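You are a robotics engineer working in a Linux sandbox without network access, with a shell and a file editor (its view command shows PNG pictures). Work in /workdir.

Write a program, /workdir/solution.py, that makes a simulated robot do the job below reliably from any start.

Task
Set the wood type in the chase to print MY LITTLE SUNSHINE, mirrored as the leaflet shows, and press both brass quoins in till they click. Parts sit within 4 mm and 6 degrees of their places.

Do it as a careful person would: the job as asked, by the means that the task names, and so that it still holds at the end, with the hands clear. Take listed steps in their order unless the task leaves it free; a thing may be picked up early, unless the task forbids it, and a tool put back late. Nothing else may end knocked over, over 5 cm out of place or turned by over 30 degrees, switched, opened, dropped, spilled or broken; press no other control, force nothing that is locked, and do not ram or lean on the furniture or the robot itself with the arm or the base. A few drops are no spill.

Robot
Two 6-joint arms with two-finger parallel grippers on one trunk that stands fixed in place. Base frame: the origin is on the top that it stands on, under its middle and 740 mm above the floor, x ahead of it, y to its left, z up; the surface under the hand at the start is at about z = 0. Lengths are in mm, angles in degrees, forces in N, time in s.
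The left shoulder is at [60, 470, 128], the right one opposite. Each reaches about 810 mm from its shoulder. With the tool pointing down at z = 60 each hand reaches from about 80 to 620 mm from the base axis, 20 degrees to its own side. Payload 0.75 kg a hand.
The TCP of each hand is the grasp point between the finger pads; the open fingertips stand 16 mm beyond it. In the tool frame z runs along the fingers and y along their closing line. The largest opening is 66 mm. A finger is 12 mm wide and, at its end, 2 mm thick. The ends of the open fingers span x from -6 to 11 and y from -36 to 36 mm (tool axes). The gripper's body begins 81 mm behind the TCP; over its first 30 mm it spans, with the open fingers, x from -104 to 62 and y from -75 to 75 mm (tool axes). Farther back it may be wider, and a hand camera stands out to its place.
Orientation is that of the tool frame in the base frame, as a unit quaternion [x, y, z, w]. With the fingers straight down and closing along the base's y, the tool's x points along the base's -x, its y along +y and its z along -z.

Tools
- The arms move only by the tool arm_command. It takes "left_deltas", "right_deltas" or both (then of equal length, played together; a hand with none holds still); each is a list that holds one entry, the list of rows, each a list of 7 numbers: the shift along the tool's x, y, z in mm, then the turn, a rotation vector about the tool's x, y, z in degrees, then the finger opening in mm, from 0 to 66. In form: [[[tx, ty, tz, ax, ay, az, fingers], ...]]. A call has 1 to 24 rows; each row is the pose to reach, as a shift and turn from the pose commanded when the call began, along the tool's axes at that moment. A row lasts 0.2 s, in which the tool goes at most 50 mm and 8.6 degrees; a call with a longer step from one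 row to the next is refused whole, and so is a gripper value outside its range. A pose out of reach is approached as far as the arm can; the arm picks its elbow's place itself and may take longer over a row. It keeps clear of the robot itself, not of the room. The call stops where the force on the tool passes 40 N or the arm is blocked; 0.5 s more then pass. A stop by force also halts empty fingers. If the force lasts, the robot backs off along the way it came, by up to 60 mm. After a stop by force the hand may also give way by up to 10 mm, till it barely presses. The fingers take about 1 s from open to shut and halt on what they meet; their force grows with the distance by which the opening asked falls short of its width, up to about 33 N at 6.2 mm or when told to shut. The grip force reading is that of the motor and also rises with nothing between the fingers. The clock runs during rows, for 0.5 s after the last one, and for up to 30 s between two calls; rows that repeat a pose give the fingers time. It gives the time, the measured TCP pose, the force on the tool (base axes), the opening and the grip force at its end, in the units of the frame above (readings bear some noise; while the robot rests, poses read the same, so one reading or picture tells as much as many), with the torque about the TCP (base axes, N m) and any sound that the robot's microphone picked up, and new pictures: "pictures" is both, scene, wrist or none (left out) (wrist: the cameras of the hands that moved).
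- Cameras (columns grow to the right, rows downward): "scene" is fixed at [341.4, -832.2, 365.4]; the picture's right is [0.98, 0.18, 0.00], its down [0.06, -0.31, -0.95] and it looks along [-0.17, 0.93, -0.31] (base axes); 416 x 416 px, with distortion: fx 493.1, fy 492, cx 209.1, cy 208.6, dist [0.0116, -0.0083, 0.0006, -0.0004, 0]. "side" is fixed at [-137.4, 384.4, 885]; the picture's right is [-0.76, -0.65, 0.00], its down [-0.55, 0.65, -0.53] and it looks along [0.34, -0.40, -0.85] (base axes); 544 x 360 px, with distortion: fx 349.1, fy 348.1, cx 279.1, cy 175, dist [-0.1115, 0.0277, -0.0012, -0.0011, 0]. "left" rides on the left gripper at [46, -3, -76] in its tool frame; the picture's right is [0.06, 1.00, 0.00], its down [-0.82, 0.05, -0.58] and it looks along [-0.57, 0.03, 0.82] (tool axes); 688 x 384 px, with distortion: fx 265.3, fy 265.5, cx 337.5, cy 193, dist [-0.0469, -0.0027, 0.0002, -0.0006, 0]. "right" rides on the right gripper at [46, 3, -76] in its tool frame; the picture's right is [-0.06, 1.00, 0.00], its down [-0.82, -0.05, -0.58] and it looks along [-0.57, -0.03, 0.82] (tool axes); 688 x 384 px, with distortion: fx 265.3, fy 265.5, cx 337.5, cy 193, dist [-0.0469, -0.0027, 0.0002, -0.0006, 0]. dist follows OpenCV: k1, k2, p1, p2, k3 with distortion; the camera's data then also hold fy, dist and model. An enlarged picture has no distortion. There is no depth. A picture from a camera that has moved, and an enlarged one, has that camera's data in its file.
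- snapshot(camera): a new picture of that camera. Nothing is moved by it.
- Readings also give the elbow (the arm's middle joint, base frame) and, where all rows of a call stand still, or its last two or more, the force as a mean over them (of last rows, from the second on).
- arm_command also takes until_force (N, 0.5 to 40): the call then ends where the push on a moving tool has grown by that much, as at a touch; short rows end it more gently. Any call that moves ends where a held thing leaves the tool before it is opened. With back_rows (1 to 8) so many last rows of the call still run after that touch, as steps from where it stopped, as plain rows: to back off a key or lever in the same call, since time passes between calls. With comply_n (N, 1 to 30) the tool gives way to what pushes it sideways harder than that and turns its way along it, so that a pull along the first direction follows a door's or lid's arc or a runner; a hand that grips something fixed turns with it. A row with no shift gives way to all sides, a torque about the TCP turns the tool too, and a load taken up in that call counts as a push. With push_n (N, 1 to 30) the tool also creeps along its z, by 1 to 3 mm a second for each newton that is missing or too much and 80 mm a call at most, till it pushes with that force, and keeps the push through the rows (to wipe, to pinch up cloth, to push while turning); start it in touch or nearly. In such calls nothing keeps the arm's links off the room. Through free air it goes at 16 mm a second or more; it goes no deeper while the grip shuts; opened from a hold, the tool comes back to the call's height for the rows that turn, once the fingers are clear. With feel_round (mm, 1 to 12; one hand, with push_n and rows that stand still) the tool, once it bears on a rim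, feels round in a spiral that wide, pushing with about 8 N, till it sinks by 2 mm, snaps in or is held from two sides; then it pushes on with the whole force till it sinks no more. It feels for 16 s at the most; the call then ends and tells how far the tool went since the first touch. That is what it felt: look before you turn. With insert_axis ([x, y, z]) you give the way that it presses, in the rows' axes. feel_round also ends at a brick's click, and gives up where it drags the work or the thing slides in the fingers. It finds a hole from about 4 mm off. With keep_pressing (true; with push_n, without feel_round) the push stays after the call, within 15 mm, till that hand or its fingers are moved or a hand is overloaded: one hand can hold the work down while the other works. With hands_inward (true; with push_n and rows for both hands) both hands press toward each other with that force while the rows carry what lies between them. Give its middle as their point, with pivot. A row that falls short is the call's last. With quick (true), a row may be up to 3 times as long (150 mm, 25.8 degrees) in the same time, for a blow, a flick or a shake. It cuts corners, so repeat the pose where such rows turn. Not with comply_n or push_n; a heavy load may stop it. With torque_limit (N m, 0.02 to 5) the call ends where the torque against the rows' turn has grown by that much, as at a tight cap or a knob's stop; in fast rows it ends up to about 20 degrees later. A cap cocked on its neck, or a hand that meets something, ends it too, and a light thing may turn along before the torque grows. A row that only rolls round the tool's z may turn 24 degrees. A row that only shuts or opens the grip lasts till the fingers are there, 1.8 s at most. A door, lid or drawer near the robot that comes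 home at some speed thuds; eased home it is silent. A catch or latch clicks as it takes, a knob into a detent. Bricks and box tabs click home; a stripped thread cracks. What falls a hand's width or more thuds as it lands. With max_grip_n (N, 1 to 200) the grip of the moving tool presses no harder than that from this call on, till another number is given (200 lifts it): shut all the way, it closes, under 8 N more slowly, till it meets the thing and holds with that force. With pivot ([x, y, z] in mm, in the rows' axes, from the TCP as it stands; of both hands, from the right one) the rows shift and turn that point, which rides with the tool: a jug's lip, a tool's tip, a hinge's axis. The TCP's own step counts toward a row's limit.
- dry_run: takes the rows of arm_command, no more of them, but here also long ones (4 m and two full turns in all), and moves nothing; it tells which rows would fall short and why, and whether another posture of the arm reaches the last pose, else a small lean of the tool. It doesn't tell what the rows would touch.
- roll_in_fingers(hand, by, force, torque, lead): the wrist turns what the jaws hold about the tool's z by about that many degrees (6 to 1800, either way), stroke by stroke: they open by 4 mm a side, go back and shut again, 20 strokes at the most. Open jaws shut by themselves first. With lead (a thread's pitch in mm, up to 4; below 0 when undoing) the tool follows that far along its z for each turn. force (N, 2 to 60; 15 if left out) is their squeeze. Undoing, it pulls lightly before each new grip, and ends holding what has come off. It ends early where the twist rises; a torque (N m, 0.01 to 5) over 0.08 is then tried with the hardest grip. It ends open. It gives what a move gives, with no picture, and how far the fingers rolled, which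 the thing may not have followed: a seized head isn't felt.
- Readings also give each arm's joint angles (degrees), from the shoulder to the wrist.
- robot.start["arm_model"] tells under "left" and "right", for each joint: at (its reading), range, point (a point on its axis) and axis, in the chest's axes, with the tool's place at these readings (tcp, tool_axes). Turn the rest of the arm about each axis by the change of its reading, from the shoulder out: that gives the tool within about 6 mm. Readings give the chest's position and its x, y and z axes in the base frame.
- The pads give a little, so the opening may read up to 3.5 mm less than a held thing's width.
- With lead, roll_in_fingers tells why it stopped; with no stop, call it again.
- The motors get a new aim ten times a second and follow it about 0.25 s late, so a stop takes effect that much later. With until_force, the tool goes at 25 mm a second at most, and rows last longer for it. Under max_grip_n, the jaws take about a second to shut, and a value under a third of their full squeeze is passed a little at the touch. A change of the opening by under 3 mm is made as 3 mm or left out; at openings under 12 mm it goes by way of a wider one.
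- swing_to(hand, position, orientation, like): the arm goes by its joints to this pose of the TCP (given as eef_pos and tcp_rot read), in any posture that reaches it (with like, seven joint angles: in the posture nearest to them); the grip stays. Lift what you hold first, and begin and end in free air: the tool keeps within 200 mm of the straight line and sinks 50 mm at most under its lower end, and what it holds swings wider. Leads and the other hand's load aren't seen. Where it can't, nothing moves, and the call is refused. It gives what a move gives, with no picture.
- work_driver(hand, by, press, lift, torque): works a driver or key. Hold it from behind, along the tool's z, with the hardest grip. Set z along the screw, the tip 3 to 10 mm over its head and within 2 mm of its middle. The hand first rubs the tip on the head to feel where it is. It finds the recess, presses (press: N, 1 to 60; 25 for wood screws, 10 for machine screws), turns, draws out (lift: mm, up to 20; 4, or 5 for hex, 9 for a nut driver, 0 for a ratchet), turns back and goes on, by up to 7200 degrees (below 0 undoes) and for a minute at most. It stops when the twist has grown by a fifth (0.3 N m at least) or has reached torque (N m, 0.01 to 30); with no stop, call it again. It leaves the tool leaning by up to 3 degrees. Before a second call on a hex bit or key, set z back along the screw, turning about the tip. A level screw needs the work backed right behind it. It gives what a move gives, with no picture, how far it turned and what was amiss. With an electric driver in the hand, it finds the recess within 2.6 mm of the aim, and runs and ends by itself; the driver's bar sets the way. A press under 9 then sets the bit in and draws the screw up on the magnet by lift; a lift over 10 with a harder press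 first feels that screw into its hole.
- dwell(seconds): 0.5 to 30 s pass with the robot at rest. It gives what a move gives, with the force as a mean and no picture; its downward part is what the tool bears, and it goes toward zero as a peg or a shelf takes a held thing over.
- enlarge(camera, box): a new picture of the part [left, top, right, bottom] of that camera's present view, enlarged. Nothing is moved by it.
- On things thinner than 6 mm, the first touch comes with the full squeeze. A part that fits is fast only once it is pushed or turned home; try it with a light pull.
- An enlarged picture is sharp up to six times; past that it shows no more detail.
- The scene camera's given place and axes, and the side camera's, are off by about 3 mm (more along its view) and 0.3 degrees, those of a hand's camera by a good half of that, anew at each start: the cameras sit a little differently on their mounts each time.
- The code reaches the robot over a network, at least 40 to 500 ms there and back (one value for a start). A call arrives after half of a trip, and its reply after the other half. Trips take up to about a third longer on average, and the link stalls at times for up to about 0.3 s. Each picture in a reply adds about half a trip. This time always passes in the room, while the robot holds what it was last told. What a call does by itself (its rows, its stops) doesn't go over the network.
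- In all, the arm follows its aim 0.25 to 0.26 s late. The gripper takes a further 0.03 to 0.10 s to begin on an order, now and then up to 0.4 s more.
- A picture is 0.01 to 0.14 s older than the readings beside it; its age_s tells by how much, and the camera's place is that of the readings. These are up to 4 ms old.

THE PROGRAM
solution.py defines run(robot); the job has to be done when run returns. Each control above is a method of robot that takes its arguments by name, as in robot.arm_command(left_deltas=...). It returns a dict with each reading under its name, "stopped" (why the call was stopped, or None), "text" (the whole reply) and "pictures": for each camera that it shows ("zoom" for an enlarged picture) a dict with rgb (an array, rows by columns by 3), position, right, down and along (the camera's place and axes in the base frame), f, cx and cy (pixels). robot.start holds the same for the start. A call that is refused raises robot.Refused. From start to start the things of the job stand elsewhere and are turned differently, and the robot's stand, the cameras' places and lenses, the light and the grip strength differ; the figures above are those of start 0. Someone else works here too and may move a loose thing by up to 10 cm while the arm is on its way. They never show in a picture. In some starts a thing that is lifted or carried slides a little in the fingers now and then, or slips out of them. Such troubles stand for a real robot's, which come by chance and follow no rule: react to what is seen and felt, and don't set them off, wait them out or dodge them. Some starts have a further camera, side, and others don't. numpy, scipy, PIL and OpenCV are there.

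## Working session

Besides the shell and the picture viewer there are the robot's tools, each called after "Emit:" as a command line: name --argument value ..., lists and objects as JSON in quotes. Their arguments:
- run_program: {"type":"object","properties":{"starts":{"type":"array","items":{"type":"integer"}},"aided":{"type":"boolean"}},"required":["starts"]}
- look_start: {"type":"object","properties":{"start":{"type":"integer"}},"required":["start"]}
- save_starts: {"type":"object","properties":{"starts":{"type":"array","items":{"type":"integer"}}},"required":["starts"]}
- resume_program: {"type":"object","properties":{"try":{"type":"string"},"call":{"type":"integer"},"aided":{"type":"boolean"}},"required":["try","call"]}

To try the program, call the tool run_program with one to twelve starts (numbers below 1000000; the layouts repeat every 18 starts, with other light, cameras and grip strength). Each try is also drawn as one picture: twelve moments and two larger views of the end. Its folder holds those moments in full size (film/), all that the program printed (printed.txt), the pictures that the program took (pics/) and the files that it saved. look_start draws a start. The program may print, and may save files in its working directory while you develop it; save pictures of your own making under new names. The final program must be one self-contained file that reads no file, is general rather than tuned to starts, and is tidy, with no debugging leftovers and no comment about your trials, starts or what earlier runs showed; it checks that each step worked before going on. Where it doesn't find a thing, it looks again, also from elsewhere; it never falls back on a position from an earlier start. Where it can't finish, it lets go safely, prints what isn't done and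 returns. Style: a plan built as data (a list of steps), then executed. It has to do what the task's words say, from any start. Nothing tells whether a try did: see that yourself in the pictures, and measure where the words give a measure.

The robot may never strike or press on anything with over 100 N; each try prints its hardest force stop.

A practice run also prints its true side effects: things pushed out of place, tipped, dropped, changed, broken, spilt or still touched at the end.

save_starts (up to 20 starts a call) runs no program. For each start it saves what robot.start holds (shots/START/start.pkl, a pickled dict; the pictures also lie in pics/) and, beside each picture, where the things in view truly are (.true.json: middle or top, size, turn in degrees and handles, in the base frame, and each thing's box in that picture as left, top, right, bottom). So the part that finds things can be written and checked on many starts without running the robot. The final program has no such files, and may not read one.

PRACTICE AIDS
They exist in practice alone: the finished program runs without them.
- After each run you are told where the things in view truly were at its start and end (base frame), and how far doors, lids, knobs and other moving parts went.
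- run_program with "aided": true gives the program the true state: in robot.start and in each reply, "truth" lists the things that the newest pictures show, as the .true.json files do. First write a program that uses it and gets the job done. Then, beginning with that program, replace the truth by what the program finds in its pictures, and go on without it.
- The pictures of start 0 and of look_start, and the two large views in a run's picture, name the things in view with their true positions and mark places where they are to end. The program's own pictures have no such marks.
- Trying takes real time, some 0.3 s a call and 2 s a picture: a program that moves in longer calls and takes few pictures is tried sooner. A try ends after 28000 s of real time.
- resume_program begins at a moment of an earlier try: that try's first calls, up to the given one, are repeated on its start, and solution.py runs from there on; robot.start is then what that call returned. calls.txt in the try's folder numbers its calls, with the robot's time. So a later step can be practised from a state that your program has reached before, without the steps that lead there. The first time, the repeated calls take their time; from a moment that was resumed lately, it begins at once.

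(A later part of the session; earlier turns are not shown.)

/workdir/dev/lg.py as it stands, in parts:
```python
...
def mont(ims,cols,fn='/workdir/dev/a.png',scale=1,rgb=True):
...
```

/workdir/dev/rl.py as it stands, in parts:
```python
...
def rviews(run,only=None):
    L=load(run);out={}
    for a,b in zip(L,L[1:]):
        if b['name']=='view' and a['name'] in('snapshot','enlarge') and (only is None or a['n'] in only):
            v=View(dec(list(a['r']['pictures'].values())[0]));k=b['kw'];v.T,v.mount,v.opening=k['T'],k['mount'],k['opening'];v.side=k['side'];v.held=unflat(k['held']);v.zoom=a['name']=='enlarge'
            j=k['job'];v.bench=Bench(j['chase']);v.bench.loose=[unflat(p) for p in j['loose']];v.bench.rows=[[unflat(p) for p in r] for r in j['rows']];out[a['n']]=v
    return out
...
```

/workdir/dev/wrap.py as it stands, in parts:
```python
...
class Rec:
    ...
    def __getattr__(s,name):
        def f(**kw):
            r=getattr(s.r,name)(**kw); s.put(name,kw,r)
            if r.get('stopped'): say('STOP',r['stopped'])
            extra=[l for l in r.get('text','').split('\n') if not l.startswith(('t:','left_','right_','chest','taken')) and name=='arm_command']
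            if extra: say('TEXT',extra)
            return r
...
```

View /workdir/runs/013_start21/film.png

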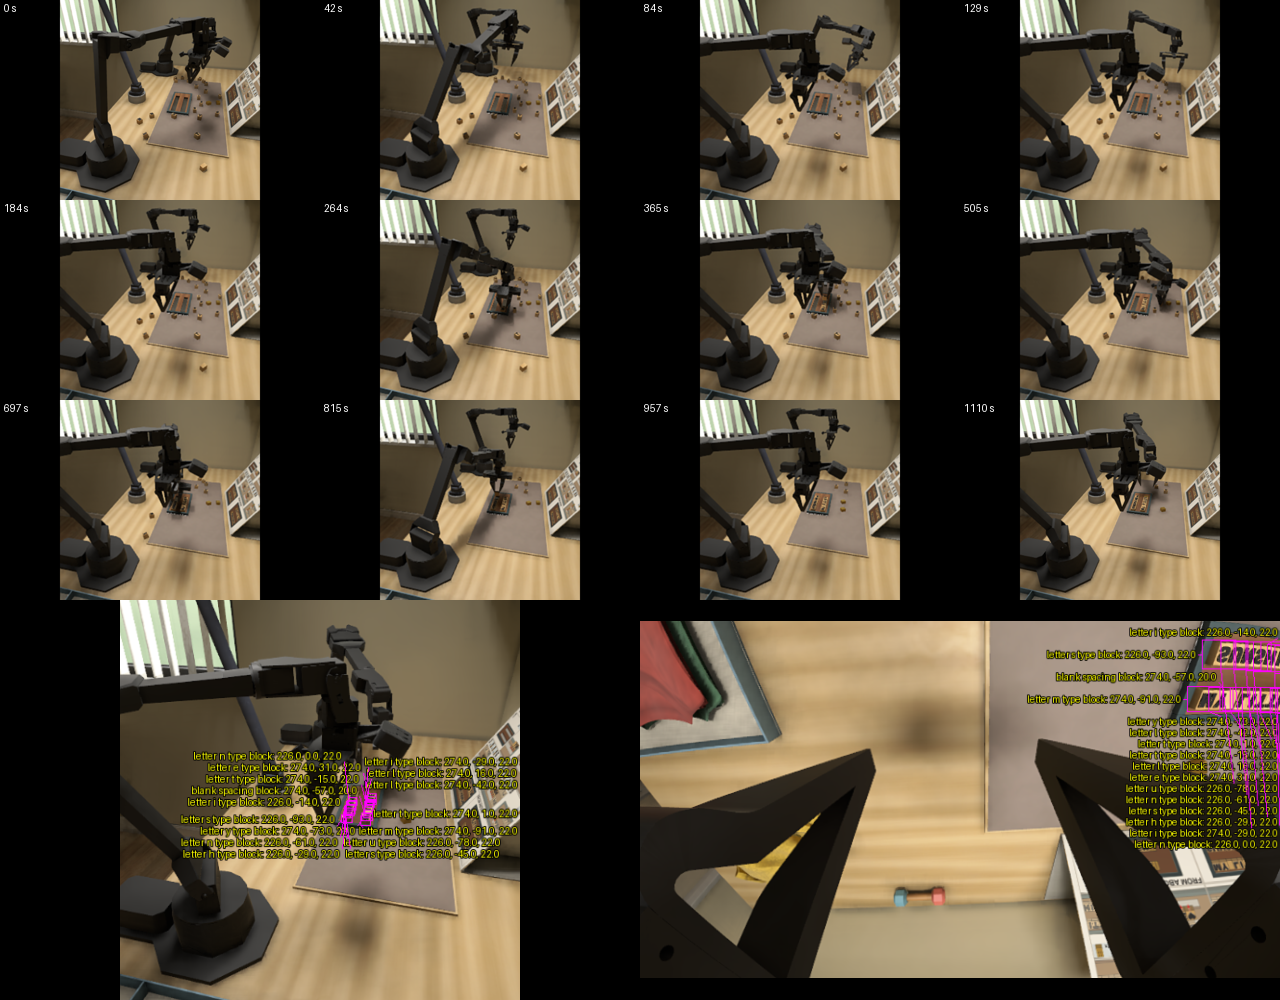

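```bash
cd /workdir/dev; sed -i "s/if not l.startswith(('t:','left_','right_','chest','taken'))/if not l.startswith(('t:','left_','right_','chest','taken','left joints allow','right joints allow'))/" wrap.py; grep -v TEXT ../runs/013_start21/trace.txt | grep -v -e glide -e settle | tail -n +20 | cut -c1-230; cat ../src/d_parts.py; cat rl.py lg.py
```

```text
 578  934.1    observe left [361.1 -40.3  15. ] <quoin [361.1 -40.3  15. ] tilt90 yaw30 h s0.95 m0.00> 14 -> (<quoin [359.5 -38.2  14.9] tilt90 yaw30 h s0.98 m0.00> V)  
 578  934.1   next_move <quoin [359.5 -38.2  14.9] tilt90 yaw30 h s0.98 m0.00> T[262.5  51.7  20. ] -> <right ax[0. 1. 0.] z[ 0.8  0.  -0.7] o34 site[361.1 -40.3  17. ]>  
 578  934.1   pick <quoin [359.5 -38.2  14.9] tilt90 yaw30 h s0.98 m0.00> <right ax[0. 1. 0.] z[ 0.8  0.  -0.7] o34 site[361.1 -40.3  17. ]>
 581  941.8    observe right [359.5 -38.2  14.9] <quoin [359.5 -38.2  14.9] tilt90 yaw30 h s0.98 m0.00> -> (<None [361.1 -39.   12.8] tilt7 yaw-149 h[20.8 22.   9.7] s0.89 m0.00> V)  
 581  941.8   pick -> False  
 581  941.8   identify <None [361.1 -39.   12.8] tilt7 yaw-149 h[20.8 22.   9.7] s0.89 m0.00>
 583  947.1    observe right [361.1 -39.   12.8] <None [361.1 -39.   12.8] tilt7 yaw-149 h[20.8 22.   9.7] s0.89 m0.00> -> (<quoin [359.8 -40.8  15.1] tilt90 yaw-148 h s0.93 m0.84> V)  
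 583  947.1   identify -> (<quoin [359.8 -40.8  15.1] tilt90 yaw-148 h s0.93 m0.84> False)  
 583  947.1   identify <None [358.8  40.6  13. ] tilt0 yaw-150 h[20.2 21.8 12.1] s0.94 m0.00>
 585  950.0    observe right [358.8  40.6  13. ] <None [358.8  40.6  13. ] tilt0 yaw-150 h[20.2 21.8 12.1] s0.94 m0.00> -> (<None [358.8  38.8  14.9] tilt0 yaw-150 h[19.4 22.1 16.2] s0.86 m0.00> V)  
 587  952.8    observe right [358.8  38.8  14.9] <None [358.8  38.8  14.9] tilt0 yaw-150 h[19.4 22.1 16.2] s0.86 m0.00> -> (<None [357.   40.5  14.7] tilt0 yaw-150 h[19.6 21.4 15.9] s0.89 m0.00> V)  
 590  960.7    observe left [357.   40.5  14.7] <None [357.   40.5  14.7] tilt0 yaw-150 h[19.6 21.4 15.9] s0.89 m0.00> -> (<quoin [358.7  41.6  15. ] tilt90 yaw-151 h s0.77 m0.84> V)  
 590  960.7   identify -> (<quoin [358.7  41.6  15. ] tilt90 yaw-151 h s0.77 m0.84> False)  cpu1.0
 590  960.7   next_move <quoin [358.7  41.6  15. ] tilt90 yaw-151 h s0.77 m0.84> T[262.5  51.7  20. ] -> <left ax[0. 1. 0.] z[ 0.8  0.  -0.6] o34 site[400.4  79.9  17. ]>  
 590  960.7   pick <quoin [358.7  41.6  15. ] tilt90 yaw-151 h s0.77 m0.84> <left ax[0. 1. 0.] z[ 0.8  0.  -0.6] o34 site[400.4  79.9  17. ]>
 593  967.6    observe left [358.7  41.6  15. ] <quoin [358.7  41.6  15. ] tilt90 yaw-151 h s0.77 m0.84> -> (<quoin [358.4  41.1  14.4] tilt90 yaw-150 h s0.94 m0.00> V)  
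 601  978.7   pick -> True  
 601  978.7   put_down <left ax[0. 1. 0.] z[ 0.8  0.  -0.6] o34 site[400.4  79.9  17. ]>
 603  983.8    measure_held left -> <quoin [ 5.1  1.  20.3] tilt106 yaw90 h s0.93 m0.00> rot[  0.1 -16.   -0.2] 
 610  991.6    observe left [400.4  79.9  17. ] <quoin [400.4  79.9  17. ] tilt0 yaw120 h s0.93 m0.00> 14 -> (<quoin [397.1  79.5  16.7] tilt0 yaw-60 h s1.00 m0.93> V)  
 610  991.6   next_move <quoin [397.1  79.5  16.7] tilt0 yaw-60 h s1.00 m0.93> T[262.5  51.7  20. ] -> <left ax[-0. -1. -0.] z[ 0.  0. -1.] o34 siteNone>  
 610  991.6   pick <quoin [397.1  79.5  16.7] tilt0 yaw-60 h s1.00 m0.93> <left ax[-0. -1. -0.] z[ 0.  0. -1.] o34 siteNone>
 612  994.9    observe left [397.1  79.5  16.7] <quoin [397.1  79.5  16.7] tilt0 yaw-60 h s1.00 m0.93> -> (<quoin [400.2  81.4  16.4] tilt0 yaw121 h s0.95 m0.89> V)  
 619 1004.4   pick -> True  
 619 1004.4   insert <left ax[-0. -1. -0.] z[ 0.  0. -1.] o34 siteNone> 0
 621 1007.8    measure_held left -> <quoin [ 4.   1.1 19.5] tilt179 yaw-90 h s0.93 m0.64> rot[1.  0.7 0. ] 
 622 1007.8    see_chase left -> T[238.8   3.8  17.8] d[-0.  -0.1 -0.2 -0.3  1.   0.1] 
 628 1018.9    let_go left 34.00003581620848
 631 1022.7    check_set left 0 <quoin [261.2  49.2  20.6] tilt1 yaw0 h s0.93 m0.64>
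 632 1022.7     see_in_row V quoin T[262.6  50.1  20. ] -> None  
 633 1022.7     observe left [261.2  49.2  20.6] -> (<quoin [262.6  51.6  19.9] tilt0 yaw1 h s0.73 m0.81> V)  
 633 1022.7   next_move <quoin [262.6  51.6  19.9] tilt0 yaw1 h s0.73 m0.81> T[262.5  51.7  20. ] -> <left ax[-0. -1. -0.] z[ 0.  0. -1.] o34 siteNone>  
 633 1022.7   pick <quoin [262.6  51.6  19.9] tilt0 yaw1 h s0.73 m0.81> <left ax[-0. -1. -0.] z[ 0.  0. -1.] o34 siteNone>
 635 1024.9    observe left [262.6  51.6  19.9] <quoin [262.6  51.6  19.9] tilt0 yaw1 h s0.73 m0.81> -> (<None [262.4  66.2  18.2] tilt0 yaw-179 h[18.9 22.1 15.1] s0.86 m0.00> V)  cpu1.2
 635 1024.9   pick -> False  cpu1.2
 635 1024.9   shift_move <None [262.4  66.2  18.2] tilt0 yaw-179 h[18.9 22.1 15.1] s0.86 m0.00> -> <left ax[0. 1. 0.] z[ 0.  0. -1.] o34 site[360.5  59.7  14.6]>  
 635 1024.9   pick <None [262.4  66.2  18.2] tilt0 yaw-179 h[18.9 22.1 15.1] s0.86 m0.00> <left ax[0. 1. 0.] z[ 0.  0. -1.] o34 site[360.5  59.7  14.6]>
 637 1028.7    observe left [262.4  66.2  18.2] <None [262.4  66.2  18.2] tilt0 yaw-179 h[18.9 22.1 15.1] s0.86 m0.00> -> (<None [261.5  69.8  27.5] tilt0 yaw91 h[20.8 24.5 18.4] s0.83 m0.00> V)  
 637 1028.7   pick -> False  
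 637 1028.7   shift_move <None [261.5  69.8  27.5] tilt0 yaw91 h[20.8 24.5 18.4] s0.83 m0.00> -> <left ax[-1. -0. -0.] z[ 0.  0. -1.] o33 site[360.4  79.7  16.2]>  
 637 1028.7   pick <None [261.5  69.8  27.5] tilt0 yaw91 h[20.8 24.5 18.4] s0.83 m0.00> <left ax[-1. -0. -0.] z[ 0.  0. -1.] o33 site[360.4  79.7  16.2]>
 639 1032.0    observe left [261.5  69.8  27.5] <None [261.5  69.8  27.5] tilt0 yaw91 h[20.8 24.5 18.4] s0.83 m0.00> -> (<None [261.9  68.7  23.6] tilt0 yaw-179 h[20.8 22.  11.1] s0.86 m0.00> V)  
 639 1032.0   pick -> False  
 639 1032.0   shift_move <None [261.9  68.7  23.6] tilt0 yaw-179 h[20.8 22.  11.1] s0.86 m0.00> -> <left ax[0. 1. 0.] z[ 0.  0. -1.] o34 site[360.5  59.7  12.6]>  
 639 1032.0   pick <None [261.9  68.7  23.6] tilt0 yaw-179 h[20.8 22.  11.1] s0.86 m0.00> <left ax[0. 1. 0.] z[ 0.  0. -1.] o34 site[360.5  59.7  12.6]>
 641 1034.6    observe left [261.9  68.7  23.6] <None [261.9  68.7  23.6] tilt0 yaw-179 h[20.8 22.  11.1] s0.86 m0.00> -> (<None [261.8  69.   23.7] tilt0 yaw-179 h[21.  21.9 11.2] s0.84 m0.00> V)  
 649 1046.2    let_go left 33.9626102750662
 652 1050.2   pick -> False  
 652 1050.2   shift_move <None [261.8  69.   23.7] tilt0 yaw-179 h[21.  21.9 11.2] s0.84 m0.00> -> <left ax[0. 1. 0.] z[ 0.  0. -1.] o34 site[360.5  59.7  12.6]>  
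 652 1050.2   pick <None [261.8  69.   23.7] tilt0 yaw-179 h[21.  21.9 11.2] s0.84 m0.00> <left ax[0. 1. 0.] z[ 0.  0. -1.] o34 site[360.5  59.7  12.6]>
 654 1052.6    observe left [261.8  69.   23.7] <None [261.8  69.   23.7] tilt0 yaw-179 h[21.  21.9 11.2] s0.84 m0.00> -> (<None [261.9  65.7  25.8] tilt0 yaw-179 h[22.9 21.2 14.5] s0.79 m0.00> V)  
 660 1061.9    let_go left 33.94181240164169
 663 1065.9   pick -> False  
 663 1065.9   shift_move <None [261.9  65.7  25.8] tilt0 yaw-179 h[22.9 21.2 14.5] s0.79 m0.00> -> <left ax[0. 1. 0.] z[ 0.  0. -1.] o33 site[360.5  59.7  14.3]>  
 663 1065.9   pick <None [261.9  65.7  25.8] tilt0 yaw-179 h[22.9 21.2 14.5] s0.79 m0.00> <left ax[0. 1. 0.] z[ 0.  0. -1.] o33 site[360.5  59.7  14.3]>
 665 1068.2    observe left [261.9  65.7  25.8] <None [261.9  65.7  25.8] tilt0 yaw-179 h[22.9 21.2 14.5] s0.79 m0.00> -> (<None [261.9  69.3  25.7] tilt0 yaw-179 h[23.  21.2 14.4] s0.83 m0.00> V)  
 672 1078.8    let_go left 33.2338941229738
 675 1082.8   pick -> False  
 675 1082.8   shift_move <None [261.9  69.3  25.7] tilt0 yaw-179 h[23.  21.2 14.4] s0.83 m0.00> -> <left ax[0. 1. 0.] z[ 0.  0. -1.] o33 site[360.4  79.7  14.2]>  
 675 1082.8   pick <None [261.9  69.3  25.7] tilt0 yaw-179 h[23.  21.2 14.4] s0.83 m0.00> <left ax[0. 1. 0.] z[ 0.  0. -1.] o33 site[360.4  79.7  14.2]>
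 677 1085.2    observe left [261.9  69.3  25.7] <None [261.9  69.3  25.7] tilt0 yaw-179 h[23.  21.2 14.4] s0.83 m0.00> -> (<None [261.4  68.4  20.1] tilt0 yaw-179 h[19.3 21.9 20. ] s0.81 m0.00> V)  
 685 1097.0    let_go left 33.225827309156834
 688 1101.1   pick -> False  
 688 1101.1   shift_move <None [261.4  68.4  20.1] tilt0 yaw-179 h[19.3 21.9 20. ] s0.81 m0.00> -> <left ax[0. 1. 0.] z[ 0.  0. -1.] o34 site[360.5  59.7  17. ]>  
 688 1101.1   pick <None [261.4  68.4  20.1] tilt0 yaw-179 h[19.3 21.9 20. ] s0.81 m0.00> <left ax[0. 1. 0.] z[ 0.  0. -1.] o34 site[360.5  59.7  17. ]>
 690 1103.5    observe left [261.4  68.4  20.1] <None [261.4  68.4  20.1] tilt0 yaw-179 h[19.3 21.9 20. ] s0.81 m0.00> -> (<None [261.9  69.9  23.8] tilt0 yaw91 h[21.7 23.1 10.9] s0.84 m0.00> V)  
 690 1103.5   pick -> False  
 690 1103.5   shift_move <None [261.9  69.9  23.8] tilt0 yaw91 h[21.7 23.1 10.9] s0.84 m0.00> -> <left ax[-1. -0. -0.] z[ 0.  0. -1.] o34 site[360.4  79.7  12.5]>  
 690 1103.5   pick <None [261.9  69.9  23.8] tilt0 yaw91 h[21.7 23.1 10.9] s0.84 m0.00> <left ax[-1. -0. -0.] z[ 0.  0. -1.] o34 site[360.4  79.7  12.5]>
 692 1106.9    observe left [261.9  69.9  23.8] <None [261.9  69.9  23.8] tilt0 yaw91 h[21.7 23.1 10.9] s0.84 m0.00> -> (<None [261.8  71.3  16.1] tilt0 yaw91 h[22.3 23.  11.6] s0.86 m0.00> V)  
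 692 1106.9   pick -> False  
 692 1106.9   shift_move <None [261.8  71.3  16.1] tilt0 yaw91 h[22.3 23.  11.6] s0.86 m0.00> -> <left ax[-1. -0. -0.] z[ 0.  0. -1.] o34 site[360.4  79.7  12.8]>  
 692 1106.9   pick <None [261.8  71.3  16.1] tilt0 yaw91 h[22.3 23.  11.6] s0.86 m0.00> <left ax[-1. -0. -0.] z[ 0.  0. -1.] o34 site[360.4  79.7  12.8]>
 694 1109.7    observe left [261.8  71.3  16.1] <None [261.8  71.3  16.1] tilt0 yaw91 h[22.3 23.  11.6] s0.86 m0.00> -> (<None [261.9  69.3  23.9] tilt0 yaw91 h[21.7 22.3 11.2] s0.84 m0.00> V)  
 694 1109.7   pick -> False  
 694 1109.7  end wall 1012
 694 1109.7  loose <A [306.6 219.5  17.9] tilt0 yaw3 h s0.93 m0.93>
 694 1109.7  loose <R [366.1 275.1  18.1] tilt0 yaw-3 h s0.83 m0.97>
 694 1109.7  loose <O [367.8 163.4  17.4] tilt0 yaw-177 h s0.91 m0.97>
 694 1109.7  loose <quoin [359.8 -40.8  15.1] tilt90 yaw-148 h s0.93 m0.84>
 694 1109.7  loose <None [261.9  69.3  23.9] tilt0 yaw91 h[21.7 22.3 11.2] s0.84 m0.00>


# ======================================================================================
# Parts: boxes with dark marks on one face. A part's frame has its origin in the middle of
# the body, x along its width, y toward the top of the letter and z out of the face.
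# ======================================================================================

TONE_WEIGHTS = np.array([1, 2.5, 1.5], np.float32)
EDGE_ALONG = np.repeat(np.eye(3), 4, 0)
EDGE_FACES = np.array([[s * np.roll(e, 1), t * np.roll(e, 2)]
                       for e in np.eye(3) for s in (-1, 1) for t in (-1, 1)])
CUBE_TURNS = Rotation.create_group("O").as_matrix().round()
CORNERS = np.array(list(itertools.product((-1, 1), repeat=3)))


class Kind:
    """The shape of one kind of part."""

    def __init__(self, name, width, height, relief, marks):
        self.name, self.relief = name, relief
        self.least_match, self.bevel = (0.62, 2 * BEVEL) if name == "quoin" else (0.8, BEVEL)
        self.half = np.array([width, PART_LENGTH, height]) / 2
        self.marks = [np.array([corner.split(",") for corner in ring.split()], float) / 10
                      for ring in marks.split(";") if ring]

    def template(self, eye=Z):
        """The face at two pixels per mm, bright where it looks bare from the eye (in the part's frame)."""
        wide, long = np.int32(2 * self.half[:2] - (2 if self.relief else 5))
        image = np.full(((2 * long + 1) * 4, (2 * wide + 1) * 4), 255, np.uint8)
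        middle = (np.array(image.shape[::-1]) - 1) / 2
        for height in np.linspace(0, self.relief, 4):
            shift = -height * eye[:2] / eye[2]
            cv2.fillPoly(image, [np.int32(np.round((ring + shift) * 8 + middle)) for ring in self.marks], 0)
        image = cv2.resize(image, None, fx=0.25, fy=0.25, interpolation=cv2.INTER_AREA).astype(np.float32)
        return cv2.GaussianBlur(image, (0, 0), 0.7)

    @cached_property
    def symmetric(self):
        """Whether half a turn leaves it looking the same."""
        return abs(self.template() - self.template()[::-1, ::-1]).mean() < 10

    @cached_property
    def mark_outline(self):
        """Points on the foot of the marks' edges, with tangents and outward directions."""
        rows = []
        for ring in self.marks:
            for a, b in zip(ring, np.roll(ring, -1, 0)):
                length = np.linalg.norm(b - a)
                along, count = np.r_[(b - a) / length, 0], int(length / 2.2)
                for t in (np.arange(count) + 0.5) / max(count, 1):
                    point = np.r_[a + t * (b - a), self.half[2]]
                    rows.append((point, along, np.cross(along, Z)))
        return [np.array(column) for column in zip(*rows)]


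KINDS = {name: Kind(name, *shape) for name, shape in SHAPES.items()}

# What a picture shows of a part. Kind is None where no marks were read. Share tells how much of the
# box's outline was found, match how well the marks agree.
Part = namedtuple("Part", "kind T half share match")


def facing(half, eye):
    """How squarely the two faces beside each edge of a box look at the eye (in the box's frame)."""
    reach = np.einsum("efj,...j->...ef", EDGE_FACES, eye) - np.einsum("efj,...j->...ef", abs(EDGE_FACES), half)
    return reach / np.linalg.norm(eye, axis=-1)[..., None, None]


def edge_maps(view, middle, size, directions=24):
    """For each direction, how surely an edge runs that way: maps around a point, two pixels per mm."""
    step = view.scale(middle) / 2
    offsets = np.arange(-size, size + 1) * step
    pixels = view.project(middle) + np.stack(np.meshgrid(offsets, offsets), -1)
    tones = sample(cv2.GaussianBlur(view.tones, (0, 0), 0.55 * step), pixels) * TONE_WEIGHTS
    gx, gy = cv2.Sobel(tones, -1, 1, 0, scale=1 / 8), cv2.Sobel(tones, -1, 0, 1, scale=1 / 8)
    rays = np.dstack([(pixels - view.centre) / view.f, np.ones(pixels.shape[:2])])
    inside = view.shows(carry(view.T, rays * (carry(inv(view.T), middle)[2] + 12)), 0)
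    u, v = np.meshgrid(np.arange(-6, 7), np.arange(-6, 7))

    def stroke(c, s, length, beside=0.0):
        kernel = np.exp(-0.5 * ((u * c + v * s) / length) ** 2 - 2 * (v * c - u * s - beside) ** 2)
        return (kernel / kernel.sum()).astype(np.float32)

    maps = []
    for turn in np.arange(directions, dtype=np.float32) * np.pi / directions:
        c, s = np.cos(turn), np.sin(turn)
        across = np.linalg.norm(cv2.filter2D(gy * c - gx * s, -1, stroke(c, s, 3)), axis=2)
        along = cv2.filter2D(np.linalg.norm(gx * c + gy * s, axis=2), -1, stroke(c, s, 3))
        flanks = cv2.filter2D(across, -1, (stroke(c, s, 0.6, -2.2) + stroke(c, s, 0.6, 2.2)) / 2)
        ridge = np.maximum(across - flanks, 0) ** 2
        sure = ridge / (ridge + (0.003 + 0.7 * along) ** 2) * inside
        maps.append(cv2.GaussianBlur(np.maximum(sure, 0.8 * cv2.dilate(sure, None)), (0, 0), 0.5))
    return (np.array(maps) * 255).astype(np.uint8), step


def search_boxes(view, middle, reach, boxes, keep=4):
    """Slides boxes (axes, half sizes, height of the middle) over a picture. Gives the best distinct ones."""
    axes, halves, heights = (np.array(column, float) for column in zip(*boxes))
    slack, size = int(2 * reach), int(2 * reach) + 52
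    maps, step = edge_maps(view, middle, size)
    windows = sliding_window_view(maps, (2 * slack + 1,) * 2, axis=(1, 2))
    pixel, ray = view.project(middle), middle - view.eye
    places = view.eye + ray * ((heights - view.eye[2]) / ray[2])[:, None]
    faces = facing(halves, np.einsum("nij,ni->nj", axes, view.eye - places))
    centres, along = EDGE_FACES.sum(1) * (halves[:, None] - BEVEL), EDGE_ALONG * halves[:, None]
    ends = np.einsum("nij,nekj->neki", axes, np.stack([centres - along, centres + along], 2))
    ends = (view.project(places[:, None, None] + ends) - pixel) / step + size - slack
    run = ends[:, :, 1] - ends[:, :, 0]
    plain = np.where(faces.min(-1) > 0, np.minimum(faces.min(-1) / 0.1, 1), faces.max(-1) > 0)
    weights = (np.linalg.norm(run, axis=-1) * plain).astype(np.float32)
    weights /= 765 * (weights.sum(1, keepdims=True) + 50)
    way = np.round(np.arctan2(run[..., 1], run[..., 0]) / np.pi * len(maps)).astype(int) % len(maps)
    spots = np.round(ends[:, :, :1] + run[:, :, None] * [[0.2], [0.5], [0.8]]).astype(int).clip(0, 104)
    best, where = np.zeros(len(axes)), np.zeros(len(axes), int)
    for first in range(0, len(axes), 60):
        some = slice(first, first + 60)
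        sure = windows[way[some, :, None], spots[some, ..., 1], spots[some, ..., 0]].sum(2, dtype=np.uint16)
        scores = (weights[some, None] @ sure.reshape(len(sure), 12, -1).astype(np.float32))[:, 0]
        best[some], where[some] = scores.max(1), scores.argmax(1)
    found = []
    for i in np.argsort(-best)[:150]:
        shift = (np.array(divmod(where[i], 2 * slack + 1))[::-1] - slack) * step
        T = pose(view.on_level(pixel + shift, heights[i]), axes[i])
        corners = view.project(carry(T, CORNERS * halves[i])) / (2 * step)
        if all(np.linalg.norm(corners[:, None] - other, axis=-1).min(1).max() > 2.5 for *_, other in found):
            found.append((best[i], T, halves[i], corners))
            if len(found) == keep:
                break
    return [box[:3] for box in found]


def resting_boxes(levels, widths, tilts=(0,)):
    """Boxes of these widths in every way that they can stand, lie or lean on these levels."""
    boxes = []
    for tilt in tilts:
        for lean in range(0, 360, 30) if tilt else [0]:
            for yaw in range(0, 180, 6 if tilt else 4):
                R = rot(rot(Z * lean) @ X * tilt) @ rot(Z * yaw)
                for width in widths:
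                    for half in ([width / 2, 11, 10.6], [10.5, 11, width / 2]):
                        boxes += [(R, half, level + abs(R[2]) @ half) for level in levels]
    return boxes


def box_outline(half, eye):
    """Points on the edges of a box that stand out as seen from the eye, in half sizes."""
    rows = []
    for along, faces, seen in zip(EDGE_ALONG, EDGE_FACES, facing(half, eye)):
        if seen.max() > 0 and not 0 < seen.min() < 0.1:
            for t in np.linspace(-1, 1, 9) * (1 - 1.5 / (along @ half)):
                rows.append((faces.sum(0) + along * t, along, faces.sum(0)))
    return [np.array(column) for column in zip(*rows)]


def fit_part(view, guess, half, spread, kind=None, reaches=(1.5, 1, 0.8)):
    """Fits the edges of a box, and of its marks if the kind is known. Else its size is fitted too."""
    x = np.zeros(9)
    spread = np.r_[spread, [1e-3 if kind else 1.0] * 3]
    for reach in reaches:
        T = guess @ screw(x)
        eye, R = carry(inv(T), view.eye), T[:3, :3]
        points, tangents, outward = box_outline(half + x[6:], eye)
        bevel, marks = (kind.bevel if kind else BEVEL) * outward, np.zeros(len(points), bool)
        if kind and kind.marks and unit(eye - Z * half[2])[2] > 0.3:
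            more = kind.mark_outline
            on_top = (more[2] @ eye < 0)[:, None] * Z * kind.relief
            points, tangents, outward, bevel, marks = (np.concatenate(pair) for pair in zip(
                (points, tangents, outward, bevel, marks),
                ((more[0] + on_top) / half, more[1], more[2], 0 * more[2], np.ones(len(more[0]), bool))))
        seen = view.shows(carry(T, points * half), 0.004)
        if seen.sum() < 20:
            return None
        points, bevel, marks = points[seen], bevel[seen], marks[seen]

        def placed(x):
            return carry(guess @ screw(x), points * (half + x[6:]) - bevel)

        def strength(change):
            return np.where(marks[:, None], change @ [0.5, 1.5, 1.5], np.linalg.norm(change * TONE_WEIGHTS, axis=-1))

        found, across, score = find_edges(view, placed(x), tangents[seen] @ R.T, outward[seen] @ R.T, reach, strength)
        scale = view.scale(T[:3, 3])

        def misfit(x):
            return ((view.project(placed(x)) - found) * across).sum(1)

        x, _ = adjust(misfit, x, spread, np.clip(score / 0.015, 0, 1) ** 2, max(0.2 * reach * scale, 0.4))
    good = (np.abs(misfit(x)) < max(0.8, 0.25 * scale)) & (score > 0.008)
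    T = guess @ screw(x)
    match = match_face(view, T, kind, 1)[0] if kind else 0.0
    return Part(kind, T, half + x[6:], good[~marks].sum() / max((~marks).sum(), 25), match)


def match_face(view, T, kind, slack):
    """How well the picture shows a kind's marks at the pose T, shifted by up to slack half mm; and the shift."""
    face = carry(T, Z * kind.half[2])
    eye = unit(view.eye - face) @ T[:3, :3]
    if not kind.marks or eye[2] < 0.3:
        return 0.0, np.zeros(3)
    template = kind.template(eye)
    xs, ys = (np.arange(-(n // 2) - slack, n // 2 + slack + 1) / 2 for n in template.shape[::-1])
    points = face + grid(xs, ys, 0).transpose(1, 0, 2) @ T[:3, :3].T
    bare = sample(view.smooth, view.project(points)) @ np.float32([1, 0, -0.7])
    if bare.std() < 0.08 * bare.mean():
        return 0.0, np.zeros(3)
    match = cv2.matchTemplate(bare, template, cv2.TM_CCOEFF_NORMED)
    row, column = np.unravel_index(match.argmax(), match.shape)
    return float(match.max()), np.array([column - slack, row - slack, 0]) / 2


def name_box(view, box):
    """The part that a fitted box is, if the picture shows its marks."""
    guesses = []
    for turn in CUBE_TURNS:
        for kind in KINDS.values():
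            if np.abs(abs(turn.T) @ box.half - kind.half).max() < 1.8:
                T = box.T @ pose(R=turn)
                T = T @ pose(Z * (abs(turn[:, 2]) @ box.half - kind.half[2]))
                match, shift = match_face(view, T, kind, 3)
                guesses.append((match, T @ pose(shift), kind))
    guesses.sort(key=lambda guess: -guess[0])
    parts = [fit_part(view, T, kind.half, (3, 3, 3, 4, 4, 4), kind) for match, T, kind in guesses[:2] if match > 0.5]
    parts = [part for part in parts if part and part.match > part.kind.least_match]
    return max(parts, key=lambda part: part.match, default=None)


def read_part(view, middle, reach, levels):
    """The part near a point, named if its marks show; None if no box is there."""
    best, least = None, 0.7
    for widths, tilts in (((12, 14, 16, 18, 20), (0,)), ((13, 16, 19), (13, 26, 39))):
        found = search_boxes(view, middle, reach, resting_boxes(levels, widths, tilts))
        for score, T, half in found:
            box = score > max(0.45, found[0][0] - 0.08) and fit_part(view, T, half, (2, 2, 2, 3, 3, 4))
            if box:
                named = name_box(view, box)
                if named and named.share > 0.55 and named.share + 2 * (named.match - named.kind.least_match) > 0.8:
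                    return named
                if box.share > least:
                    best, least = box, box.share
        if found[0][0] < 0.42 or least > 0.85:
            break
        least += 0.1
    return best


def same_part(view, known, box):
    """The known part at the pose of a box, if the box has its size and lies about as it did."""
    turn = max(CUBE_TURNS, key=lambda turn: np.trace(known.T[:3, :3].T @ box.T[:3, :3] @ turn))
    T = box.T @ pose(R=turn)
    if (apart(known.T, T) > (9, 20)).any() or abs(abs(turn.T) @ box.half - known.half).max() > 1.3:
        return None
    if known.kind is None:
        return box._replace(T=T, half=(abs(turn.T) @ box.half + known.half) / 2)
    if known.kind.marks and is_bare(view, box, T[:3, 2]):
        return None
    return fit_part(view, T, known.half, (2, 2, 2, 2, 2, 2), known.kind, (1, 0.8))


def same_shape(box, kind):
    """The box as a part of that kind with its face as high as can be, if the sizes agree."""
    errors = [abs(abs(turn.T) @ box.half - kind.half).max() - 0.25 * (box.T[2, :3] @ turn[:, 2]) for turn in CUBE_TURNS]
    if min(errors) < 1:
        return box._replace(kind=kind, T=box.T @ pose(R=CUBE_TURNS[np.argmin(errors)]), half=kind.half)
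    return None


def is_bare(view, box, side):
    """Whether the picture shows the face of a box that looks toward side well, and without marks."""
    turn = max(CUBE_TURNS, key=lambda turn: side @ box.T[:3, :3] @ turn[:, 2])
    T, half = box.T @ pose(R=turn), abs(turn.T) @ box.half
    points = carry(T, grid(*(np.linspace(-1, 1, 21) * (h - 2.5) for h in half[:2]), half[2]))
    seen = view.shows(points)
    if unit(view.eye - points[10, 10]) @ T[:3, 2] < 0.33 or seen.mean() < 0.7:
        return False
    bare = sample(view.smooth, view.project(points)) @ np.float32([1, 0, -0.7])
    dark = cv2.morphologyEx(bare, cv2.MORPH_BLACKHAT, np.ones((13, 13)))
    return np.percentile(dark[seen], 90) < 0.2 * np.median((bare + dark)[seen])
from lg import *;from sol import *
import time
np.set_printoptions(suppress=True,precision=1,linewidth=200)
def unflat(p): return None if p is None else Part(p[0] and KINDS[p[0]],*p[1:])
def rviews(run,only=None):
    L=load(run);out={}
    for a,b in zip(L,L[1:]):
        if b['name']=='view' and a['name'] in('snapshot','enlarge') and (only is None or a['n'] in only):
            v=View(dec(list(a['r']['pictures'].values())[0]));k=b['kw'];v.T,v.mount,v.opening=k['T'],k['mount'],k['opening'];v.side=k['side'];v.held=unflat(k['held']);v.zoom=a['name']=='enlarge'
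            j=k['job'];v.bench=Bench(j['chase']);v.bench.loose=[unflat(p) for p in j['loose']];v.bench.rows=[[unflat(p) for p in r] for r in j['rows']];out[a['n']]=v
    return out
def drawbox(im,v,T,half,col=(0,255,0)):
    for al,f,s in zip(EDGE_ALONG,EDGE_FACES,facing(half,carry(inv(T),v.eye))):
        if s.max()>0:
            m=f.sum(0)*half;p=v.project(carry(T,[m-al*half,m+al*half]))
            cv2.line(im,*[tuple(int(x) for x in q*16) for q in p],col,1,cv2.LINE_AA,4)
def crop(im,v,m,mm=24,px=150):
    c=v.project(m);s=v.scale(m)*mm*2/px
    return cv2.warpAffine(im,np.array([[s,0,c[0]-s*px/2],[0,s,c[1]-s*px/2]]),(px,px),flags=cv2.INTER_AREA|cv2.WARP_INVERSE_MAP)
def tile(v,m,p=None,txt='',mm=26,px=110,gain=1):
    im=v.rgb.copy() if gain==1 else np.clip(v.rgb*float(gain),0,255).astype(np.uint8)
    if p: drawbox(im,v,p.T,p.half)
    im=crop(im,v,m,mm,px);cv2.putText(im,txt,(2,11),0,.4,(255,0,0),1);return im
def sh(x): return 'None' if x is None else '<%s %s tilt%.0f h%s s%.2f m%.2f>'%(x.kind and x.kind.name,x.T[:3,3],angle(x.T[:3,:3]@upward(x.T),Z),'' if x.kind else x.half*2,x.share,x.match)
import re
def observations(run):
    d=glob.glob('/workdir/runs/%03d_*'%run)[0] if isinstance(run,int) else run
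    for l in open(d+'/trace.txt'):
        m=re.match(r'\s*(\d+)\s+\S+\s+observe \w+ \[([^\]]*)\]()',l)
        if m: yield int(m[1]),np.array(m[2].split(),float),int(m[3] or 9),l
import pickle, numpy as np, cv2, glob
np.set_printoptions(suppress=True,precision=2,linewidth=200)
def load(run):
    d=glob.glob(f'/workdir/runs/{int(run):03d}_*')[0] if not isinstance(run,str) or run.isdigit() else run
    out=[]
    with open(d+'/log.pkl','rb') as f:
        while True:
            try: out.append(pickle.load(f))
            except (EOFError,pickle.UnpicklingError): break
    return out
def dec(p):
    q={k:v for k,v in p.items() if k!='png'}; q['rgb']=cv2.imdecode(p['png'],1)[:,:,::-1].copy(); return q
def pics(L,tag=None):
    return [(e,c,dec(p)) for e in L if tag is None or e['tag']==tag for c,p in e['r']['pictures'].items()]
def mont(ims,cols,fn='/workdir/dev/a.png',scale=1,rgb=True):
    ims=[np.ascontiguousarray(i if i.ndim==3 else np.dstack([i]*3)) for i in ims]
    H=max(i.shape[0] for i in ims);W=max(i.shape[1] for i in ims)
    ims=[cv2.copyMakeBorder(i,0,H-i.shape[0],0,W-i.shape[1],0) for i in ims]
    while len(ims)%cols: ims.append(ims[0]*0)
    M=np.vstack([np.hstack(ims[i:i+cols]) for i in range(0,len(ims),cols)])
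    if scale!=1: M=cv2.resize(M,None,fx=scale,fy=scale,interpolation=cv2.INTER_AREA if scale<1 else cv2.INTER_CUBIC)
    cv2.imwrite(fn,M[:,:,::-1] if rgb else M)
```

```bash
cd /workdir; cat src/b_view.py
```

```text
# ======================================================================================
# Pictures
# ======================================================================================

# The outline of a finger as the hand camera sees it: tool x, distance behind the pad, tool z.
FINGER_OUTLINE = [(-16, 0, -56), (-2, 0, 16), (8.3, 0, 16), (8.3, 2, 16), (24, 2, -45)]
KNUCKLE_SLOPE = -0.65


class View:
    """A picture with its camera's pose. For a hand camera also its mount and the opening."""

    def __init__(self, picture):
        self.rgb = picture["rgb"]
        axes = np.array([picture["right"], picture["down"], picture["along"]]).T
        self.reported = pose(picture["position"], Rotation.from_matrix(axes).as_matrix())
        self.T = self.reported
        self.f = np.array([picture["f"], picture.get("fy", picture["f"])], float)
        self.centre = np.array([picture["cx"], picture["cy"]], float)
        self.dist = np.array(picture.get("dist", np.zeros(5)), float)
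        self.size = np.array(self.rgb.shape[1::-1])
        self.mount = self.opening = self.joints = None
        self.blockers = []

    @property
    def eye(self):
        return self.T[:3, 3]

    @property
    def tool(self):
        return self.T @ inv(self.mount)

    @cached_property
    def smooth(self):
        return cv2.GaussianBlur(self.rgb.astype(np.float32), (0, 0), 0.8)

    @cached_property
    def tones(self):
        """Brightness, redness and yellowness on a log scale; a shadow changes only the first."""
        r, g, b = cv2.split(np.log(self.smooth + 6))
        return cv2.merge([(r + g + b) / 3, r - g, g - b])

    def project(self, points):
        local = (np.asarray(points, float) - self.eye) @ self.T[:3, :3]
        xy = local[..., :2] / np.maximum(local[..., 2:], 1e-3)
        if self.dist.any():
            k1, k2, p1, p2, k3 = self.dist
            x, y = xy[..., 0], xy[..., 1]
            rr = np.minimum(x * x + y * y, 3.5)
            gain = 1 + rr * (k1 + rr * (k2 + rr * k3))
            xy = np.stack([x * gain + 2 * p1 * x * y + p2 * (rr + 2 * x * x),
                           y * gain + 2 * p2 * x * y + p1 * (rr + 2 * y * y)], -1)
        return xy * self.f + self.centre

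    def on_level(self, pixel, z):
        """The point at the height z that a pixel shows."""
        matrix = np.array([[self.f[0], 0, self.centre[0]], [0, self.f[1], self.centre[1]], [0, 0, 1]])
        xy = cv2.undistortPoints(np.array(pixel, float).reshape(1, 1, 2), matrix, self.dist).ravel()
        ray = self.T[:3, :3] @ np.r_[xy, 1]
        return self.eye + ray * (z - self.eye[2]) / ray[2]

    def scale(self, points):
        """Pixels per mm at the points."""
        return self.f[0] / np.maximum((np.asarray(points) - self.eye) @ self.T[:3, 2], 1)

    def shows(self, points, margin=0.015):
        """Which points are in the picture and hidden neither by the fingers nor by a blocker."""
        pixels = self.project(points)
        seen = (pixels > 3).all(-1) & (pixels < self.size - 4).all(-1)
        seen &= (np.asarray(points) - self.eye) @ self.T[:3, 2] > 20
        if self.mount is not None:
            seen &= ~behind_fingers(self.mount[:3, 3], self.opening, carry(inv(self.tool), points), margin)
        for T, half in self.blockers:
            seen &= ~box_hides(T, half, self.eye, points)
        return seen


def behind_fingers(eye, opening, points, margin):
    """Which points (tool frame) the fingers hide from the hand camera at eye."""
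    ray = points - eye
    depth = np.maximum(ray[..., 2], 1e-3)
    a, b = ray[..., 0] / depth, ray[..., 1] / depth
    hidden = np.zeros(a.shape, bool)
    for side in (-1, 1):
        corners = [np.array([x - eye[0], opening / 2 + y - side * eye[1]]) / (z - eye[2])
                   for x, y, z in FINGER_OUTLINE]
        within = []
        for p, q in zip(corners, corners[1:]):
            along = unit(q - p)
            within.append(along[0] * (side * b - p[1]) - along[1] * (a - p[0]) > -margin)
        hidden |= within[0] & ((within[1] & within[2] & within[3]) | (a < KNUCKLE_SLOPE + margin))
    return hidden


def sample(image, pixels):
    """The image's values at an array of pixel places."""
    flat = pixels.reshape(len(pixels), -1, 2).astype(np.float32)
    values = cv2.remap(image, flat[..., 0], flat[..., 1], cv2.INTER_LINEAR, borderMode=cv2.BORDER_REPLICATE)
    return values.reshape(pixels.shape[:-1] + image.shape[2:])


def find_edges(view, points, tangents, outward, reach, strength):
    """Looks for an edge up to reach mm beside each point of a model's outline.

    strength turns the change of the tones per pixel, going outward, into a score.
    Gives the pixels found, the directions searched and the scores."""
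    pixels = view.project(points)
    along = unit(view.project(points + 0.5 * tangents) - pixels)
    across = np.stack([-along[:, 1], along[:, 0]], -1)
    across *= np.where(((view.project(points + 0.5 * outward) - pixels) * across).sum(1) < 0, -1, 1)[:, None]
    scale = view.scale(points)
    strip = np.linspace(-0.8, 0.8, 5)[:, None] * (scale[:, None] * along)[:, None, None]

    def profiles(image, middles, offsets):
        places = (middles[:, None] + offsets[..., None] * across[:, None])[:, :, None] + strip
        return np.gradient(sample(image, places).mean(2), axis=1)

    steps = np.linspace(-1, 1, 41)
    span = np.maximum(reach * scale, 2.5)[:, None]
    scores = strength(profiles(view.tones, pixels, span * steps) / (span[..., None] / 20))
    best = (scores * (1 - 0.3 * steps ** 2)).argmax(1)
    found = pixels + across * span * steps[best, None]
    score = scores[np.arange(len(best)), best] * (best > 0) * (best < 40)
    if reach < 2:
        near = np.linspace(-3, 3, 25)[None]
        change = (profiles(view.smooth, found, near) ** 2).sum(-1) + 1e-9
        weight = np.maximum(change / change.max(1, keepdims=True) - 0.4, 0)
        found = found + across * ((weight * near).sum(1) / weight.sum(1))[:, None]
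    return found, across, score


def adjust(misfit, x, spread, weights, tolerance):
    """Robust least squares for x, held toward zero by its spread. Gives x and its information."""
    prior = np.diag(1 / np.square(spread))
    for _ in range(3):
        r, J = slope(misfit, x)
        for _ in range(2):
            w = weights / (1 + (r / tolerance / 1.5) ** 2) / tolerance ** 2
            information = J.T @ (J * w[:, None])
            step = -np.linalg.solve(information + prior, J.T @ (w * r) + prior @ x)
            x, r = x + step, r + J @ step
    return x, information
```

```bash
cd /workdir/dev; cat > q1.py <<'E'
from rl import *
V=rviews(13);print(list(V))
ims=[]
for n in (556,581,593,603,610,621,632,633,635,637,641,694):
    v=V[n];im=v.rgb.copy();cv2.putText(im,str(n),(5,20),0,.7,(255,0,0),2);ims.append(cv2.resize(im,(320,320)))
mont(ims,4)
E
python q1.py
```

```text
[534, 545, 553, 556, 559, 570, 578, 581, 583, 585, 587, 590, 593, 603, 610, 612, 621, 622, 632, 633, 635, 637, 639, 641, 654, 665, 677, 690, 692, 694]
```

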